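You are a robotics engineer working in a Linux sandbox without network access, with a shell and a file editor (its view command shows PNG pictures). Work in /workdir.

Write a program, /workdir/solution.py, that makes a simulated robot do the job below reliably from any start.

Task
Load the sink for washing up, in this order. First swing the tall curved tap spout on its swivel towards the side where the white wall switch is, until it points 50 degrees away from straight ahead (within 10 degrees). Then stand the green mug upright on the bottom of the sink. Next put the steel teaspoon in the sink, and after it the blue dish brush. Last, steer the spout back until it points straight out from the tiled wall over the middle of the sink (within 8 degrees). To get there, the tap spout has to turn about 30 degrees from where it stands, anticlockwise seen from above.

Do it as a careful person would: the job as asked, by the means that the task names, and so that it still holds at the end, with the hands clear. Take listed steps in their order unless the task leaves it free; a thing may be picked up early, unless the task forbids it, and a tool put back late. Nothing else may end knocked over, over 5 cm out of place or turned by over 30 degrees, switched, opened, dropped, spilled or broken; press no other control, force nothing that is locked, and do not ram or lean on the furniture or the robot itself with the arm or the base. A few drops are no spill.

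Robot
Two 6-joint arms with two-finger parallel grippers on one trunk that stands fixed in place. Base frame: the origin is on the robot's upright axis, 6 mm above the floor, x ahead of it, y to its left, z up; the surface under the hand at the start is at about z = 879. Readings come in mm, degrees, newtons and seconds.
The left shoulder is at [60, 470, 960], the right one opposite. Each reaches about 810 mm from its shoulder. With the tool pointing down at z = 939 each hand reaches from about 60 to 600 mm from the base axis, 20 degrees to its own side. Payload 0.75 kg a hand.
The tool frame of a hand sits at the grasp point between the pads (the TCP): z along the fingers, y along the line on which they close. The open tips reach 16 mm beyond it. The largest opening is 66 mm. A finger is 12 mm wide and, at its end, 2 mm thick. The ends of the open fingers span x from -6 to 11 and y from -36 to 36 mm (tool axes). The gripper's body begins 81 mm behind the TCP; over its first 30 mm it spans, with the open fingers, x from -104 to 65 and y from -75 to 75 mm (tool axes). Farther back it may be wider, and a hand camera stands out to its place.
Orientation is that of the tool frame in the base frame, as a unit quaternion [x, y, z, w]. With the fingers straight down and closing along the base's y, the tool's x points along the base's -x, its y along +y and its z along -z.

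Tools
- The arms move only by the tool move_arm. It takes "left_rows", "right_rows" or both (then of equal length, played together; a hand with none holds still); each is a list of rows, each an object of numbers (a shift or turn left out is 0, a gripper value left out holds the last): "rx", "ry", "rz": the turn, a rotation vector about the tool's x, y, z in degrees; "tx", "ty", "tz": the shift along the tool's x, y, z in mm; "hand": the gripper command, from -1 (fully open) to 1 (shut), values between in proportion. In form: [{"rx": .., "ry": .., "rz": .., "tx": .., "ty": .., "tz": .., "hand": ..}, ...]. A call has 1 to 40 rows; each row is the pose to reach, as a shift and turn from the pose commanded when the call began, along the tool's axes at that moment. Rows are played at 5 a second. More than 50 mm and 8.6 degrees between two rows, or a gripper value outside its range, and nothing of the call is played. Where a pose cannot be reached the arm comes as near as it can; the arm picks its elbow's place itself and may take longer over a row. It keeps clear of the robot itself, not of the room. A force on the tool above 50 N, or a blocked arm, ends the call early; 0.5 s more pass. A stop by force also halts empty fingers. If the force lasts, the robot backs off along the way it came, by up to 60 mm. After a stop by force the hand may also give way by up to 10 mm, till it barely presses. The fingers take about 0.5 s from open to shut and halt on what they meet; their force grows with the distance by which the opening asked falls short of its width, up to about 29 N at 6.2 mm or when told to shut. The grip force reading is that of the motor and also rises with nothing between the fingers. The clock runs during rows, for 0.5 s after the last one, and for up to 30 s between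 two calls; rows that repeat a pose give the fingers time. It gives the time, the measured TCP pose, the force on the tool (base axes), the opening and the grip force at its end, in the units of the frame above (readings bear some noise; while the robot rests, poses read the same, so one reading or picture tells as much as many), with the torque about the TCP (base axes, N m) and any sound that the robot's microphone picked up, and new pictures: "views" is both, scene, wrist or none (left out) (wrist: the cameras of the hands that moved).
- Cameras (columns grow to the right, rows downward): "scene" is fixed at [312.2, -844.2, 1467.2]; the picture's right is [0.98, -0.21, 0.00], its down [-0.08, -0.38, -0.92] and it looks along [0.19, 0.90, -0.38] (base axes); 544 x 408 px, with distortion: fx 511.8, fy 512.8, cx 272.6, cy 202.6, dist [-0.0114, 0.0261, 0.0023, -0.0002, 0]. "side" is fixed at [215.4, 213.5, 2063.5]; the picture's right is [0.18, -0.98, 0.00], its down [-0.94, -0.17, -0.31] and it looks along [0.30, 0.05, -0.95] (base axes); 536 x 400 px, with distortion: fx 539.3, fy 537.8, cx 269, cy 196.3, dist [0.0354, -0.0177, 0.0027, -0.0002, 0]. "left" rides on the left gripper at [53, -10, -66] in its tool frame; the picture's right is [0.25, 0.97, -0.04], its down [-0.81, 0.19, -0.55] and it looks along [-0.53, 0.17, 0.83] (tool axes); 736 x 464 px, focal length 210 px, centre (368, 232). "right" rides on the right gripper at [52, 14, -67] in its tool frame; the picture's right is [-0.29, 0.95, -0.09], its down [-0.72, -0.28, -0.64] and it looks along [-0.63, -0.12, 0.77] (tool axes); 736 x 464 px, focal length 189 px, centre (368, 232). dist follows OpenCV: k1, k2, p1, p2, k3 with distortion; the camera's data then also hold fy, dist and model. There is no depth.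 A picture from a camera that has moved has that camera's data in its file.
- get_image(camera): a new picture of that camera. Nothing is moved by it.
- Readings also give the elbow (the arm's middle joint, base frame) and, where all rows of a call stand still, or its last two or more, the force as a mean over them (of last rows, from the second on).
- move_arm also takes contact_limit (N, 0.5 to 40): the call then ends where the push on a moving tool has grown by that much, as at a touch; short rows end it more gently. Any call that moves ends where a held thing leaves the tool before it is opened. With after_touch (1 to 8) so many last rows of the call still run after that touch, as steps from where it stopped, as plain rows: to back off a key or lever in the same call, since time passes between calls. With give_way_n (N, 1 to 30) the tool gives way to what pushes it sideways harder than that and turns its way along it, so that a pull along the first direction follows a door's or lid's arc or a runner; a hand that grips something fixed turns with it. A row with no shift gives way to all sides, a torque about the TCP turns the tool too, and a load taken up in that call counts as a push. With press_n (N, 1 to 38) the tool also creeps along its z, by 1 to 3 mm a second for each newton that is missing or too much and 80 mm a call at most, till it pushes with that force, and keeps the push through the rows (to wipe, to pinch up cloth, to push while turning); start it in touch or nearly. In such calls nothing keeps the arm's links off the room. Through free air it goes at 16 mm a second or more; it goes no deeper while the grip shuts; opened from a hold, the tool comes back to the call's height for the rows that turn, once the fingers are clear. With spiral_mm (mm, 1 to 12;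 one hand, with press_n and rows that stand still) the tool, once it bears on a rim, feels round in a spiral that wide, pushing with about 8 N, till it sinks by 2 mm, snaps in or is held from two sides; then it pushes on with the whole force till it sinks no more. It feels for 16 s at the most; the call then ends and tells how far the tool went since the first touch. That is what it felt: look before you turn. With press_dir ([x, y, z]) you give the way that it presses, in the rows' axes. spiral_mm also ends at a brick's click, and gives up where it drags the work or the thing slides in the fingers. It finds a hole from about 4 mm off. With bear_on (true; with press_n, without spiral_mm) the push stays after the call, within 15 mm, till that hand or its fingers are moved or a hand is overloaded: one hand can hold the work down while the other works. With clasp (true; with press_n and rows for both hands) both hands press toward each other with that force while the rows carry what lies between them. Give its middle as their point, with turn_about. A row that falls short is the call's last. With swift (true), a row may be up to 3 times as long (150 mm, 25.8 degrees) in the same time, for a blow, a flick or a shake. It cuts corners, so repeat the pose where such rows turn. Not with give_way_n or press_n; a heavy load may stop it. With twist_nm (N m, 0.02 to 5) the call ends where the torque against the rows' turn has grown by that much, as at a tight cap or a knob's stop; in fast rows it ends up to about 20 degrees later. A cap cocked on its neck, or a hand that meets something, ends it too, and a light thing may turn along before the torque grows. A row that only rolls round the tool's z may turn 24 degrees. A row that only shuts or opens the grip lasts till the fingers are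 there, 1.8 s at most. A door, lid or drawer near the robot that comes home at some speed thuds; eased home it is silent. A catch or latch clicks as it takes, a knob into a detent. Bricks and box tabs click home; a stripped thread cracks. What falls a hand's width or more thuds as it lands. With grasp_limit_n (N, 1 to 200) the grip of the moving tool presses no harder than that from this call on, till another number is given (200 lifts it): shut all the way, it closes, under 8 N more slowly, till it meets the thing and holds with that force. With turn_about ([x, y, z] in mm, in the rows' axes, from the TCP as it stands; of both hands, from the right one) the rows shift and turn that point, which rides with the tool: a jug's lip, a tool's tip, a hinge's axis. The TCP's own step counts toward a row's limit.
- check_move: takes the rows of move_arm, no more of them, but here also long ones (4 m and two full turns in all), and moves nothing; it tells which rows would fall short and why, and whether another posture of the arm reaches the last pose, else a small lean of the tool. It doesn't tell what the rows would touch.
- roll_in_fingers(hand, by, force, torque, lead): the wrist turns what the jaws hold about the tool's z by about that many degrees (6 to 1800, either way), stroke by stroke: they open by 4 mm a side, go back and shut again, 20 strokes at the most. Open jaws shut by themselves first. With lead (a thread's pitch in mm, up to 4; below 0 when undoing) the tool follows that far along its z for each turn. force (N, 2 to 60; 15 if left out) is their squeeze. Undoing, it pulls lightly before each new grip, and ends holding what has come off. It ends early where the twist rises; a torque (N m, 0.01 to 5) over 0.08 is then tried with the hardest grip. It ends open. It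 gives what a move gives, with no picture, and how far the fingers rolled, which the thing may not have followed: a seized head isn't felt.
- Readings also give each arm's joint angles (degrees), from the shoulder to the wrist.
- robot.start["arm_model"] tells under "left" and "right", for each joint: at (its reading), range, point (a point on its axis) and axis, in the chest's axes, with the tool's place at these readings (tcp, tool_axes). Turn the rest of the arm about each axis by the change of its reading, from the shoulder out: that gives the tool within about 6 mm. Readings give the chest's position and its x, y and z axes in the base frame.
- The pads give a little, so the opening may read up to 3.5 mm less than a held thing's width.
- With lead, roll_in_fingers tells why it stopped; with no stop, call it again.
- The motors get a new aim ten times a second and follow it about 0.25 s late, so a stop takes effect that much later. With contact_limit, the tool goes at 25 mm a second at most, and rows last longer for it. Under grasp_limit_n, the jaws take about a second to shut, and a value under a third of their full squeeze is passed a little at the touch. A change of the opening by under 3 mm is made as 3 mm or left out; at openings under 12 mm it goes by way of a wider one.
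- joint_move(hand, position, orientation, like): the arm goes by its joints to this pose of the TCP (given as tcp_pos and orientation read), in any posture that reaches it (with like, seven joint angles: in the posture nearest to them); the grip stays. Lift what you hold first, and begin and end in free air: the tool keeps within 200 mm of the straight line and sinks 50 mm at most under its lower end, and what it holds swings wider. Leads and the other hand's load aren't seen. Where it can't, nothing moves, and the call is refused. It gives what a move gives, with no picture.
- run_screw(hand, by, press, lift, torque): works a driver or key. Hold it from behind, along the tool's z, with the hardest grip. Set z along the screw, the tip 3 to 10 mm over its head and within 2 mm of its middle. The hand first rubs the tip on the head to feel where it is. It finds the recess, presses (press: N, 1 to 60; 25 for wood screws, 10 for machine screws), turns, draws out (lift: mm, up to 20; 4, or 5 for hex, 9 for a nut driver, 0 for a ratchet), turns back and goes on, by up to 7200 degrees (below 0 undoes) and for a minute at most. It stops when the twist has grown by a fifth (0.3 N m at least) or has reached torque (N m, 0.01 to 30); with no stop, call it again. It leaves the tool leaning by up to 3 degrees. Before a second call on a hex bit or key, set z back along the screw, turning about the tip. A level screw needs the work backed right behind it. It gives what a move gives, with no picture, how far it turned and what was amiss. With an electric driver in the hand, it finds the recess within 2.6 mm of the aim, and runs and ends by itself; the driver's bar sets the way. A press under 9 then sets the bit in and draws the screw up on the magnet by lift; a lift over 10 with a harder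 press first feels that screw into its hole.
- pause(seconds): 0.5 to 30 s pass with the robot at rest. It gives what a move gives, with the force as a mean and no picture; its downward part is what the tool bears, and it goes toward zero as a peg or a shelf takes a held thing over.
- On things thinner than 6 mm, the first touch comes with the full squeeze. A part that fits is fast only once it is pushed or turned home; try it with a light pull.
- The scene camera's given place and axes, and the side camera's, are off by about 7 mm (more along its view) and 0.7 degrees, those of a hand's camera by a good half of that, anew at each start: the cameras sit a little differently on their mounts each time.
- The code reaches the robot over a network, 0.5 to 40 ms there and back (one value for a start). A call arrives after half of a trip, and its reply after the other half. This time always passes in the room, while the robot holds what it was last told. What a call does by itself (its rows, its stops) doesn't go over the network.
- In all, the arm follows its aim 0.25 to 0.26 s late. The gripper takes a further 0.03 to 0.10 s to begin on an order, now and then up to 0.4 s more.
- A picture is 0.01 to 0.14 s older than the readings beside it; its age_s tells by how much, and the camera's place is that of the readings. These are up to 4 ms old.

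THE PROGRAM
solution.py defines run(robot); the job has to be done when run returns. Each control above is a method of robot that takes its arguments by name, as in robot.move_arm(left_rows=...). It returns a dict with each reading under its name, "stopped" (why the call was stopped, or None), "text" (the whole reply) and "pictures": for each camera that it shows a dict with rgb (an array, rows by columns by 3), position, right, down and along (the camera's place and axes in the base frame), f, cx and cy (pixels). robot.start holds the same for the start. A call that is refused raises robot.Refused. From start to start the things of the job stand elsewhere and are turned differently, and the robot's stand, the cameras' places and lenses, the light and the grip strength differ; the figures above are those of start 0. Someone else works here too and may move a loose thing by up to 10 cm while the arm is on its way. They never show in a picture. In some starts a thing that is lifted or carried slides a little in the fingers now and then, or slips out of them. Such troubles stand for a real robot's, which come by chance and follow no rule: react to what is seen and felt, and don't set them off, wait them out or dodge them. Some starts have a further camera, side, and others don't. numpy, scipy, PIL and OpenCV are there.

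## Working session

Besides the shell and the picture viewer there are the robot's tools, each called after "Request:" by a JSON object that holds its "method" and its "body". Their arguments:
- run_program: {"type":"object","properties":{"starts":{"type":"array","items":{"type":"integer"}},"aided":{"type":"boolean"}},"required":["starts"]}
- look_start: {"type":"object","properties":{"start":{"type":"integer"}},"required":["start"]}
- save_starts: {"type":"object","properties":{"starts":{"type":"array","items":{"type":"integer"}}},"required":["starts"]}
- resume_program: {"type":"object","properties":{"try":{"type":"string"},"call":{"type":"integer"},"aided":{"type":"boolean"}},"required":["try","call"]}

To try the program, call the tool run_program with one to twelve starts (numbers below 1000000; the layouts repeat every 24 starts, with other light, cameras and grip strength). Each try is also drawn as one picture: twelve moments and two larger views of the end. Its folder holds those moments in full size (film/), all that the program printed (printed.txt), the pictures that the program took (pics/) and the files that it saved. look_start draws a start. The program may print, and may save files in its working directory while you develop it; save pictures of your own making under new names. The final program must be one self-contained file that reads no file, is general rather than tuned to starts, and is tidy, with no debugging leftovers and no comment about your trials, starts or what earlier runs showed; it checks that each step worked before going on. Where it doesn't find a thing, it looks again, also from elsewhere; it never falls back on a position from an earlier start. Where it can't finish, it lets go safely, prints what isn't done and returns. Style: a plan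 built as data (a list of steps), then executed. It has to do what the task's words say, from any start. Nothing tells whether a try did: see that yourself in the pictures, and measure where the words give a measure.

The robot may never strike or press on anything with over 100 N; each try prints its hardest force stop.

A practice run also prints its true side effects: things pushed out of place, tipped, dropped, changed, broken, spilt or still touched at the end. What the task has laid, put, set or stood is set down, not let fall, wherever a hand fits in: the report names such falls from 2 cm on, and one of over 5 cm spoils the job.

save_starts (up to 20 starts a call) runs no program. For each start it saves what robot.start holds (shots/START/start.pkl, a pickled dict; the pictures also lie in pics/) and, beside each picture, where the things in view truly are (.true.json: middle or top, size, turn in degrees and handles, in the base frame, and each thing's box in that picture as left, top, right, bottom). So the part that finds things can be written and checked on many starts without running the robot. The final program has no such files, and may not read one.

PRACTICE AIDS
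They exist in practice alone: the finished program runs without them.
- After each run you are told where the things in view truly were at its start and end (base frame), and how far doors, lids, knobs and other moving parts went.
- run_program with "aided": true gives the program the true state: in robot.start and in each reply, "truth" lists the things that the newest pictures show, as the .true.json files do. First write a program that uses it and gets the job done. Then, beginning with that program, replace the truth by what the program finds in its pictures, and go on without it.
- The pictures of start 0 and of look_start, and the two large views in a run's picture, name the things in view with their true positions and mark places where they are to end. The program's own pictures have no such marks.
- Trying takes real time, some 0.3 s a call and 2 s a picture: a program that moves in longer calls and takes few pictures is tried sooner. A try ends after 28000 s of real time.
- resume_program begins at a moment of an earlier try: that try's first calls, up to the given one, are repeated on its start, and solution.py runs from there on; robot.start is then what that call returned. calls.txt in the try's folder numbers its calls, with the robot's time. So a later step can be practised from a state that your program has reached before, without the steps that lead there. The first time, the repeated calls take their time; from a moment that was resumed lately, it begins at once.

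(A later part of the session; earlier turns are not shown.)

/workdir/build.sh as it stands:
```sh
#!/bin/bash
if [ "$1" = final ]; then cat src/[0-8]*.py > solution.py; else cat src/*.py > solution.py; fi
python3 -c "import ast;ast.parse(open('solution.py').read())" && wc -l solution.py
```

```bash
cd /workdir && ./build.sh final && python3 lint.py; wc -l solution.py; awk 'length>120' solution.py | head; cat src/80_job.py
```

```text
1499 solution.py
1499 solution.py
# ---------------------------------------------------------------- looking for things

SPOUT_SPOT = np.array([TAP_X - 150, 0, 220])
SURVEY_SPOTS = np.array([(-130, -400, 0), (-20, -620, 0), (-170, 400, 0), (30, 420, 0), (70, 720, 130)], float)
SEARCH_SPOTS = surface_under([(x, y, 0) for x in (-200, 50) for y in (380, -380, 120, -120, 600)])
# How much evidence it takes to look closer at a thing, to reckon with it, and to reach for it.
HINT, LIKELY, PROOF = 1.2, 3.0, 4.2
SPOUT_PROOF, FIXTURE_PROOF = 0.22, 200.0


class Lookout:
    """Points the hands' cameras at things, and keeps the room up to date with what they show."""

    def __init__(self, link, calibration, room, arms):
        self.link, self.calibration, self.room, self.arms = link, calibration, room, arms

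    def snap(self, camera):
        view = View(camera, self.link.picture(camera), self.link)
        self.calibration.update(view)
        return view

    def look_at(self, spot, away, used):
        """A view of the spot from a pose unlike those in the list used, which it joins."""
        options = [(cost, arm, tool) for arm in self.arms for cost, tool in viewpoints(arm, spot, away, used)]
        for _, arm, tool in sorted(options, key=lambda option: option[0])[:6]:
            make_way(self.arms, arm)
            with contextlib.suppress(Setback):
                arm.travel(tool)
                used.append(tool)
                return self.snap(arm.hand)
        raise Setback("a place could not be looked at")

    def find_fixtures(self, cameras):
        """Places the sink and the counter, then draws the arms back, which also gives a next attempt new views."""
        score = self.calibration.start_from([View(camera, self.link.picture(camera), self.link) for camera in cameras])
        make_way(self.arms, None)
        if score < FIXTURE_PROOF:
            raise Setback("the sink and the counter were not recognised")
        for camera in sorted(set(cameras) - set(HANDS)):
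            self.snap(camera)

    def survey(self):
        """Notes where the spout, the things to load and those in their way are; each round adds new views."""
        self.find_spout()
        frames, views, spots, used = self.room.frames, [], [], []
        for _ in range(3):
            missing = [name for name in LOOKS if name not in frames]
            if not missing:
                break
            for spot in SURVEY_SPOTS:
                views.append(self.look_at(spot, 380, used))
                spots.append(spot)
            for name in missing:
                frame, evidence = recognise(self.room, name, views, spots, 240)
                if evidence > LIKELY:
                    frames[name] = frame
        frames.pop("unexplored", None)
        for name in HANDLING:
            if name not in frames:
                self.find(name)

    def find_spout(self, arm=None):
        """The spout's angle, first as the arm sees it from where it is."""
        used = []
        for attempt in range(4):
            view = self.snap(arm.hand) if arm and not attempt else self.look_at(SPOUT_SPOT, 260, used)
            angle, evidence = recognise_spout(view)
            if evidence > SPOUT_PROOF:
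                self.room.frames["spout"] = spout_frame(angle)
                return angle
        raise Setback("the spout was not found")

    def find(self, name):
        """Looks where the thing was last known, then further and further afield, until several views agree."""
        spots = SEARCH_SPOTS
        if name in self.room.frames:
            last = surface_under(self.room.frames[name][:3, 3])
            spots = [last, *spots[np.argsort(norm(spots - last, axis=1))]]
        used = []
        for spot in spots:
            views, aims = [], [spot]
            while len(views) < 3:
                views.append(self.look_at(aims[-1], 280, used))
                frame, evidence = recognise(self.room, name, views, aims, 200)
                if evidence > PROOF and len(views) > 1:
                    self.room.frames[name] = frame
                    return frame
                if evidence < HINT * len(views):
                    break
                aims.append(frame[:3, 3])
        self.room.frames.pop(name, None)
        raise Setback(f"the {name} was not found")

    def still_there(self, name, arm, leeway):
        """Whether the arm, from where it is, sees the thing within leeway of its known place; corrects that place."""
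        known = self.room.frames[name]
        frame, evidence = recognise(self.room, name, [self.snap(arm.hand)], [known[:3, 3]], 60)
        if evidence < 0.3:
            return False
        self.room.frames[name] = pose(known[:3, :3], frame[:3, 3]) if name == "mug" else frame
        return norm(landmarks(self.room.frames[name]) - landmarks(known)) < leeway


def make_way(arms, working):
    for arm in arms:
        if arm is not working:
            arm.park()


# ---------------------------------------------------------------- the job

class Job:
    """The actions that the plan's steps call for. Each one raises Setback unless it has seen its result."""

    def __init__(self, robot):
        link, calibration, self.room = Link(robot), Calibration(), Room()
        self.cameras = list(robot.start["pictures"])
        self.arms = [Arm(hand, link, calibration, self.room) for hand in HANDS]
        self.lookout = Lookout(link, calibration, self.room, self.arms)
        self.undone = []

    def look_around(self):
        self.lookout.find_fixtures(self.cameras)
        self.lookout.survey()

    def swing(self, goal):
        for _ in range(5):
            angle = heading(self.room.frames["spout"][:3, 0])
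            if abs(angle - goal) < 3.5:
                return
            arm, grip, last = choose_spout_grip(self.arms, angle, goal)
            make_way(self.arms, arm)
            for _ in range(2):
                arm.travel(spout_frame(angle) @ grip @ shift(z=-HOVER))
                arm.settle()
                angle, expected = self.lookout.find_spout(arm), angle
                if abs(angle - expected) < 3:
                    break
            tool = spout_frame(angle) @ grip
            arm.way_back = (WIDE_OPEN, -HOVER * tool[:3, 2])
            arm.slide(tool)
            arm.open_to(0)
            if not 14 < arm.width() < 28:
                raise Setback("the fingers missed the spout")
            arc = spout_arc(grip, angle, last)
            arm.play(arm.solve(arc)[0], 8.0)
            arm.way_back = (WIDE_OPEN, -HOVER * arc[-1, :3, 2])
            self.room.frames["spout"] = spout_frame(last)
            arm.let_go()
            self.lookout.find_spout(arm)
        raise Setback("the spout did not follow")

    def load(self, name, *later_names):
        for _ in range(4):
            landed = not holding(self.arms, name) and in_sink(self.lookout.find(name))
            transfer = choose_transfer(self.arms, self.room, name, later_names)
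            if transfer is None and landed:
                self.undone.append(f"set down the {name}, which fell into the sink out of reach")
                return
            if transfer is None:
                raise Setback(f"no way was found to bring the {name} into the sink")
            if not transfer.arm.load:
                self.pick_up(name, transfer)
            self.set_down(transfer.arm, transfer.target)
            if in_sink(transfer.target):
                if self.lookout.still_there(name, transfer.arm, 30) or in_sink(self.lookout.find(name)):
                    return
        raise Setback(f"the {name} has not reached the sink")

    def pick_up(self, name, transfer):
        arm, handling, frames = transfer.arm, HANDLING[name], self.room.frames
        make_way(self.arms, arm)
        arm.travel(frames[name] @ transfer.take @ shift(z=-HOVER))
        arm.settle()
        self.check_place(name, arm)
        arm.open_to(handling.opening)
        for height in handling.halts:
            arm.way_back = (handling.opening, (0, 0, HOVER - height))
            arm.slide(shift(z=height) @ frames[name] @ transfer.take, 10.0)
            arm.settle()
            if not in_sink(frames[name]):
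                self.check_place(name, arm)
        if name == "teaspoon":
            arm.touch_down(45)
            arm.press([row for width in (26, 16, 0) for row in (finger_row(width), {}, {})])
        else:
            arm.open_to(0)
        if not handling.thinnest < arm.width() < handling.thickest:
            raise Setback(f"the fingers did not get a proper hold of the {name}")
        arm.load, arm.way_back = Load(name, transfer.grasp, frames.pop(name)), None
        arm.rise(28)

    def set_down(self, arm, target):
        name, grasp, _ = arm.load
        self.check_grip(arm)
        arm.travel(shift(z=26) @ target @ grasp)
        arm.settle()
        self.check_grip(arm)
        arm.touch_down(60)
        self.room.frames[name] = target
        arm.way_back = (HANDLING[name].release, (0, 0, 60))
        arm.let_go()

    def check_place(self, name, arm):
        if not self.lookout.still_there(name, arm, 12):
            raise Setback(f"the {name} is not where it was")

    def check_grip(self, arm):
        if arm.load and arm.width() < HANDLING[arm.load.name].thinnest:
            name, arm.load = arm.load.name, None
            self.room.frames[name] = shift(*surface_under(arm.tool()[:3, 3]))
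            raise Setback(f"the {name} slipped out of the fingers")

    def free_hands(self):
        """Brings each hand that holds nothing clear of what it was at."""
        for arm in self.arms:
            with contextlib.suppress(Setback):
                self.check_grip(arm)
            if not arm.load:
                arm.let_go()

    def carry_out(self, step):
        for _ in range(9):
            try:
                self.free_hands()
                step.action(self, *step.arguments)
                return True
            except Setback as setback:
                print(f"Setback while trying to {step.wording}: {setback}")
        return False

    def withdraw(self):
        """Sets down whatever is still held, and takes the hands clear."""
        for arm in self.arms:
            if arm.load:
                with contextlib.suppress(Setback):
                    self.set_down(arm, arm.load.source)
            with contextlib.suppress(Setback):
                if arm.load:
                    arm.touch_down(400)
                    arm.way_back = (HANDLING[arm.load.name].release, (0, 0, 60))
                arm.let_go()
                arm.park()


Step = namedtuple("Step", "wording action arguments")
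PLAN = [
    Step("look over the sink and the counter", Job.look_around, ()),
    Step("swing the spout 50 degrees towards the wall switch", Job.swing, (50.0,)),
    Step("stand the mug in the sink", Job.load, ("mug", "teaspoon", "brush")),
    Step("put the teaspoon in the sink", Job.load, ("teaspoon", "brush")),
    Step("put the dish brush in the sink", Job.load, ("brush",)),
    Step("swing the spout back over the middle of the sink", Job.swing, (0.0,)),
]


def run(robot):
    job = Job(robot)
    remaining = [step.wording for step in itertools.dropwhile(job.carry_out, PLAN)]
    job.withdraw()
    undone = job.undone + remaining
    print("Not done: " + "; ".join(undone) if undone else "All steps are done.")
```

```bash
cd /workdir && cat src/00_head.py src/50_sight.py
```

```text
"""Load the sink: swing the spout aside, put in mug, teaspoon and brush, swing the spout back.

Lengths are in mm and angles in degrees. Unless a name says "base", poses are in the kitchen
frame: origin at counter height over the middle of the bowl, x towards the tiles, y to the left.
"""
import contextlib
import copy
import itertools
import math
from collections import namedtuple

import cv2
import numpy as np
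from numpy.linalg import norm
from scipy import ndimage
from scipy.spatial.transform import Rotation

# Shapes of the fixtures. Where they stand is found in the pictures.
COUNTER_FRONT, WALL, COUNTER_END = -315.5, 304.5, 930.0
RIM_FRONT, RIM_BACK, RIM_SIDE = -220.0, 283.0, 266.0
BOWL_TOP, BOWL_FLOOR, BOWL_DEPTH, BOWL_CORNER = (185.0, 232.5), (173.0, 218.0), 170.0, 45.0
DRAIN_X, DRAIN_RADIUS = 30.0, 44.5
TILE_WIDTH, TILE_HEIGHT, TILE_JOINT = 152.2, 78.5, -14.5
TAP_X, SPOUT_REACH, SPOUT_BEND, SPOUT_MOUTH = 235.0, 190.0, 256.0, 202.0

# Where the search for them begins: the counter's edge this far ahead of the robot, its top this high.
USUAL_GAP, USUAL_HEIGHT = 275.0, 884.0

# The arms.
HANDS = ("left", "right")
SHOULDER = {"left": np.array([60.0, 470.0, 959.9]), "right": np.array([60.0, -470.0, 959.9])}
JOINT_SIGN = {"left": np.array([-1, 1, 1, -1, 1, -1]), "right": np.ones(6)}
JOINT_LOW = np.array([-120.0, -60.0, 2.0, -120.0, 12.0, -172.0])
JOINT_HIGH = np.array([120.0, 69.0, 165.0, 120.0, 124.0, 172.0])
UPPER_ARM, ELBOW_OFFSET, FOREARM, HAND_LENGTH = 300.0, 59.55, 300.0, 199.8
FINGER_TIP, WIDE_OPEN = 16.0, 66.0

# Draws the candidates that the searches and the planner choose from.
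DICE = np.random.default_rng(0)


class Setback(Exception):
    """An attempt did not work out; the step may be tried again."""


# ---------------------------------------------------------------- recognising things

SLANTS, SEARCH_PITCH = 12, 9.0


def curve(stations, pitch):
    """Rows of point, direction and radius along a line through stations (x, y, z, radius)."""
    stations = np.array(stations, float)
    run = np.r_[0, np.cumsum(norm(np.diff(stations[:, :3], axis=0), axis=1))]
    marks = np.linspace(0, run[-1], max(round(run[-1] / pitch), 1) + 1)
    knots = np.stack([np.interp(marks, run, column) for column in stations.T], 1)
    middles = (knots[1:] + knots[:-1]) / 2
    return np.c_[middles[:, :3], unit(np.diff(knots[:, :3], axis=0)), middles[:, 3]]


def tube(stations, pitch):
    """Both flanks of a round tube."""
    flank = curve(stations, pitch)
    return np.vstack([flank, flank * (1, 1, 1, 1, 1, 1, -1)])


def oval(x, z, half_length, half_width, pitch, gap=0.0):
    angles = np.radians(np.linspace(gap - 180, 180 - gap, 60))
    return curve([(x + half_length * np.cos(a), half_width * np.sin(a), z, 0) for a in angles], pitch)


def oblong(half_length, half_width, z, pitch):
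    corners = ((1, 1), (-1, 1), (-1, -1), (1, -1), (1, 1))
    return curve([(x * half_length, y * half_width, z, 0) for x, y in corners], pitch)


# How a thing looks: its outline in weighted parts (below zero where edges must not run on); the headings to
# try; a mix of red, green and blue in which it stands out, and the points that show it; an upright cylinder
# of its own that hides parts.
Look = namedtuple("Look", "parts headings tint tinted body", defaults=(None,) * 4)
GREEN, BLUE, YELLOW, TEAL, WHITE = (-6, 12, -6), (-4, 0, 4), (-1, 4, -3), (-3, 2, 1), (0.6, 0.6, 0.6)
MUG_HANDLE = [(x, 0, z, 4.8) for x, z in ((46, 22), (61, 22), (71, 28), (74, 40),
                                          (74, 60), (69, 71), (58, 77), (46, 78))]
BRUSH_HANDLE = [(x, 0, z, radius) for x, z, radius in ((-118, 7, 10), (-85, 7, 12), (-55, 10, 12.3), (-25, 14.5, 11),
                                                       (5, 22, 9), (35, 29, 7.5), (72, 33, 9.5))]
BOTTLE_SIDE = np.array([(26, 0, 10, 28), (28, 0, 60, 27), (30, 0, 97, 24), (6, 0, 150, 19)])
SPOUT_SPINE = curve([(-SPOUT_REACH / 2 * (1 + math.sin(a)), 0, SPOUT_BEND + SPOUT_REACH / 2 * math.cos(a), 0)
                     for a in np.radians(range(20, 91, 10))] + [(-SPOUT_REACH, 0, SPOUT_MOUTH, 0)], 7)
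# Plainest first: each thing is masked in the search for those after it.
LOOKS = {
    "mug": Look(((4, oval(0, 90, 37.3, 37.3, 10)), (3, oval(0, 89.5, 41.3, 41.3, 12)), (2, tube(MUG_HANDLE, 9))),
                range(0, 360, 30), GREEN, np.vstack([ring(39.5, 91, 18), curve(MUG_HANDLE, 14)[:, :3]]), (41.0, 92.0)),
    "brush": Look(((2.5, tube(BRUSH_HANDLE[:4], 12)), (2.5, tube(BRUSH_HANDLE[3:], 12)),
                   (2, oval(98, 31, 20, 20, 7, 35)), (0.7, oval(-116, 8, -9, 9.5, 5, 110))),
                  range(0, 360, 8), BLUE, np.vstack([curve(BRUSH_HANDLE, 14)[:, :3], ring(14, 34, 6) + (98, 0, 0)])),
    "rack": Look(((6, oblong(157, 207, 122, 30)),), range(-5, 180, 5), WHITE, oblong(157, 207, 122, 30)[:, :3]),
    "bottle": Look(((2.5, tube([(0, 0, 198, 15.5), (0, 0, 215, 15.5)], 5)),
                    (3, oval(0, -5, 52, 27, 10)), (2, oval(0, 93, 55, 27, 10)),
                    (3, tube(BOTTLE_SIDE, 12)), (3, tube(BOTTLE_SIDE * (-1, 1, 1, 1), 12))),
                   range(0, 180, 15), TEAL, ring(8, 207, 6), (24.0, 160.0)),
    "sponge": Look(((6, oblong(44, 30, 31, 10)),),
                   range(0, 180, 15), YELLOW, box_points((-38, 38), (-24, 24), (31, 31))),
    "teaspoon": Look((*((1.4, arc) for arc in np.array_split(oval(46.5, 3.5, 21, 14, 4.3, 12), 3)),
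                      *((2, curve([(-63, 6 * side, 2.5, 0), (25, 2.6 * side, 2.5, 0)], 8)) for side in (1, -1)),
                      (0.6, oval(-62, 2.5, -5.5, 6, 3.5, 110)),
                      *((-1.5, tube([(78 * end, 0, 2.5, 5), (118 * end, 0, 2.5, 5)], 8)) for end in (1, -1))),
                     range(0, 360, 9)),
}


def edge_layers(colour, unhidden):
    """The picture's thin edges, by strength up to 255, in one layer for each slant."""
    smooth = cv2.GaussianBlur(colour, (0, 0), 0.6)
    dx, dy = cv2.Scharr(smooth, -1, 1, 0, scale=1 / 32), cv2.Scharr(smooth, -1, 0, 1, scale=1 / 32)
    steepness = np.sqrt((dx * dx + dy * dy).sum(2))
    even, odd = (cv2.GaussianBlur(part.sum(2), (0, 0), 1.0) for part in (dx * dx - dy * dy, 2 * dx * dy))
    slant = np.arctan2(odd, even) / 2
    pixels = np.stack(np.meshgrid(*map(np.arange, slant.shape[::-1])), -1)
    across = np.stack([np.cos(slant), np.sin(slant)], -1)
    crest = steepness >= np.maximum(sampled(steepness, pixels + across), sampled(steepness, pixels - across))
    faint = 0.015 + 1.2 * float(np.median(steepness[unhidden > 0]))
    strength = 255 * steepness ** 3 / (steepness ** 3 + faint ** 3) * crest * unhidden
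    return np.stack([np.uint8(strength * np.exp(5 * (np.cos(2 * (slant - k * np.pi / SLANTS)) - 1)))
                     for k in range(SLANTS)], -1)


def widened(layers, slack):
    """The layers, each spread out by some pixels."""
    wide = layers
    for radius in sorted({math.ceil(slack * part) for part in (0.5, 1.0, 1.5)}):
        disc = np.hypot(*np.mgrid[-radius:radius + 1, -radius:radius + 1]) < radius + 0.3
        fading = math.exp(-0.35 * (radius / slack) ** 2)
        wide = np.maximum(wide, cv2.convertScaleAbs(cv2.dilate(layers, np.uint8(disc)), alpha=fading))
    return wide


class Witness:
    """Tells how strongly one view speaks for or against a thing standing in each of many frames."""

    def __init__(self, view, look):
        self.view, self.look, self.maps = view, look, {}
        self.layers = edge_layers(view.colour, view.unhidden)
        if look.tint:
            tint = cv2.GaussianBlur(view.colour @ np.float32(look.tint), (0, 0), 0.7)
            small = cv2.resize(tint, None, fx=1 / 12, fy=1 / 12, interpolation=cv2.INTER_AREA)
            around = cv2.resize(ndimage.median_filter(small, 13), tint.shape[::-1])
            self.tint = np.uint8(255 * np.tanh(np.maximum(tint - around, 0))) * view.unhidden

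    def maps_for(self, slack):
        if slack not in self.maps:
            self.maps = {slack: (widened(self.layers, slack), self.look.tint and widened(self.tint, slack / 2))}
        return self.maps[slack]

    def visible(self, frames, eyes, points):
        """Picture rows and columns of points given in the frames, and whether they can be seen."""
        placed = spread(frames, points)
        pixels = self.view.project(placed)[0]
        seen = self.view.sees(placed, pixels)
        if self.look.body:
            radius, height = self.look.body
            ray = eyes - points
            nearest = -(points * ray)[..., :2].sum(-1) / ((ray[..., :2] ** 2).sum(-1) + 1)
            nearest = np.minimum(nearest, (height - 4 - points[..., 2]) / np.maximum(ray[..., 2], 1))
            seen &= (nearest <= 0) | (norm((points + ray * nearest[..., None])[..., :2], axis=-1) > radius - 2)
        column, row = np.moveaxis(np.rint(pixels.astype(np.float32)).astype(int) * seen[..., None], -1, 0)
        return row, column, seen

    def evidence(self, frames, slack, stride=1):
        edges, tint = self.maps_for(slack)
        eyes, total = self.view.eye_in(frames), 0.0
        for weight, rows in self.look.parts:
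            rows = rows[stride // 2::stride]
            normals = unit(np.cross(rows[:, 3:6], rows[:, :3] - eyes))
            row, column, seen = self.visible(frames, eyes, rows[:, :3] + normals * rows[:, 6:])
            across = normals @ (np.swapaxes(frames[:, :3, :3], 1, 2) @ self.view.frame[:3, :2])
            slant = np.rint(np.arctan2(across[..., 1], across[..., 0]) * SLANTS / np.pi).astype(int) % SLANTS
            found = verdict(edges[row, column, slant] - 0.4 * edges[row, column, slant - SLANTS // 2], seen)
            total += weight * (found if weight > 0 else np.maximum(found + 0.3 * seen.mean(1), 0))
        if self.look.tint:
            row, column, seen = self.visible(frames, eyes, self.look.tinted[::stride])
            total += 3 * verdict(tint[row, column], seen)
        return total * np.minimum(2.2 * self.view.focal[0] / norm(eyes[:, 0], axis=1), 1)


def verdict(responses, seen):
    """Above zero where the points in view respond more than they would by chance."""
    mean = (responses / 255 * seen).sum(1) / np.maximum(seen.sum(1), 1)
    return seen.mean(1) * np.log((np.maximum(mean, 0) + 0.25) / 0.6)


def landmarks(frames):
    """Place and heading of frames, scaled so that their differences compare in mm."""
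    return np.concatenate([frames[..., :3, 3], 50 * frames[..., :2, 0]], -1)


def favour(frames, expected):
    """The benefit of the doubt, given to frames near the expected one."""
    return 0.0 if expected is None else 0.7 * np.exp(-(norm(landmarks(frames) - landmarks(expected), axis=1) / 20) ** 2)


def distinct(frames, scores, count):
    """The best frames that differ clearly from all better ones."""
    order = np.argsort(-scores)[:4000]
    marks, chosen = landmarks(frames[order]), []
    while len(order) and len(chosen) < count:
        chosen.append(order[0])
        far = norm(marks - marks[0], axis=1) > 10
        order, marks = order[far], marks[far]
    return frames[chosen]


def best_fits(witnesses, frames, expected):
    """Narrows frames down to the few that are supported best."""
    around, pitch = np.array(list(itertools.product((-1, 0, 1), repeat=3)), float), SEARCH_PITCH
    for slack, stride, count in ((4.0, 3, 400), (2.0, 2, 80), (1.4, 1, 30), (1.0, 1, 20), (1.0, 1, 20)):
        scores = np.concatenate([sum(witness.evidence(batch, slack, stride) for witness in witnesses)
                                 for batch in np.array_split(frames, len(frames) // 4000 + 1)])
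        best = distinct(frames, scores + favour(frames, expected), count)
        pitch *= 0.5
        frames = (best[:, None] @ shift(*(around[:, :2] * pitch).T) @ turn("z", around[:, 2] * pitch)).reshape(-1, 4, 4)
    return best


def surface_under(points):
    points = np.array(points, float)
    points[..., 2] = 0
    points[..., 2] = np.where(inside_bowl(points) > 0, -BOWL_DEPTH, 0)
    return points


def resting_frames(centre, radius, headings):
    """Frames on the counter and on the sink's floor around a place."""
    places = box_points((-radius, radius), (-radius, radius), (0, 0), SEARCH_PITCH)
    places = places[norm(places, axis=1) <= radius] + centre
    places = surface_under(places[(places[:, 0] > COUNTER_FRONT) & (places[:, 0] < WALL)])
    return (shift(*places.T)[:, None] @ turn("z", headings)).reshape(-1, 4, 4)


def recognise(room, name, views, spots, radius):
    """The frame in which the views show the thing best, each searched around its spot; and the evidence for it."""
    look, expected = LOOKS[name], room.frames.get(name)
    plainer = itertools.takewhile(lambda other: other != name, ["tap", "spout", *LOOKS])
    masked = {other: room.frames[other] for other in plainer if other in room.frames}
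    witnesses = [Witness(view.without(masked), look) for view in views]
    hints = [best_fits([witness], resting_frames(spot, radius, look.headings), expected)
             for witness, spot in zip(witnesses, spots)]
    frames = best_fits(witnesses, np.vstack(hints), expected)
    nearby = (shift(*box_points((-4, 4), (-4, 4), (0, 0), 2).T)[:, None] @ frames).reshape(-1, 4, 4)
    scores = sum(witness.evidence(nearby, 1.0).reshape(-1, len(frames)).max(0) for witness in witnesses)
    best = np.argmax(scores + favour(frames, expected))
    return frames[best], scores[best]


def recognise_spout(view):
    """The angle at which the spout's busy reflections stand out best against their surroundings; and how well."""
    grey, angles = view.colour.mean(2), np.arange(-90, 90, 0.25)
    steepness = np.hypot(cv2.Scharr(grey, -1, 1, 0, scale=1 / 32), cv2.Scharr(grey, -1, 0, 1, scale=1 / 32))
    busy, frames = cv2.GaussianBlur(np.tanh(steepness / 0.12), (0, 0), 1.0), spout_frame(angles)
    across = unit(np.cross(SPOUT_SPINE[:, 3:6], SPOUT_SPINE[:, :3] - view.eye_in(frames)))
    points = np.array([spread(frames, SPOUT_SPINE[:, :3] + offset * across) for offset in (-7, 0, 7, -20, -15, 15, 20)])
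    pixels = view.project(points)[0]
    values = sampled(busy, pixels)
    scores = ((values[:3].mean(0) - values[3:].mean(0)) * view.sees(points, pixels).all(0)).mean(1)
    return angles[scores.argmax()], scores.max()
```

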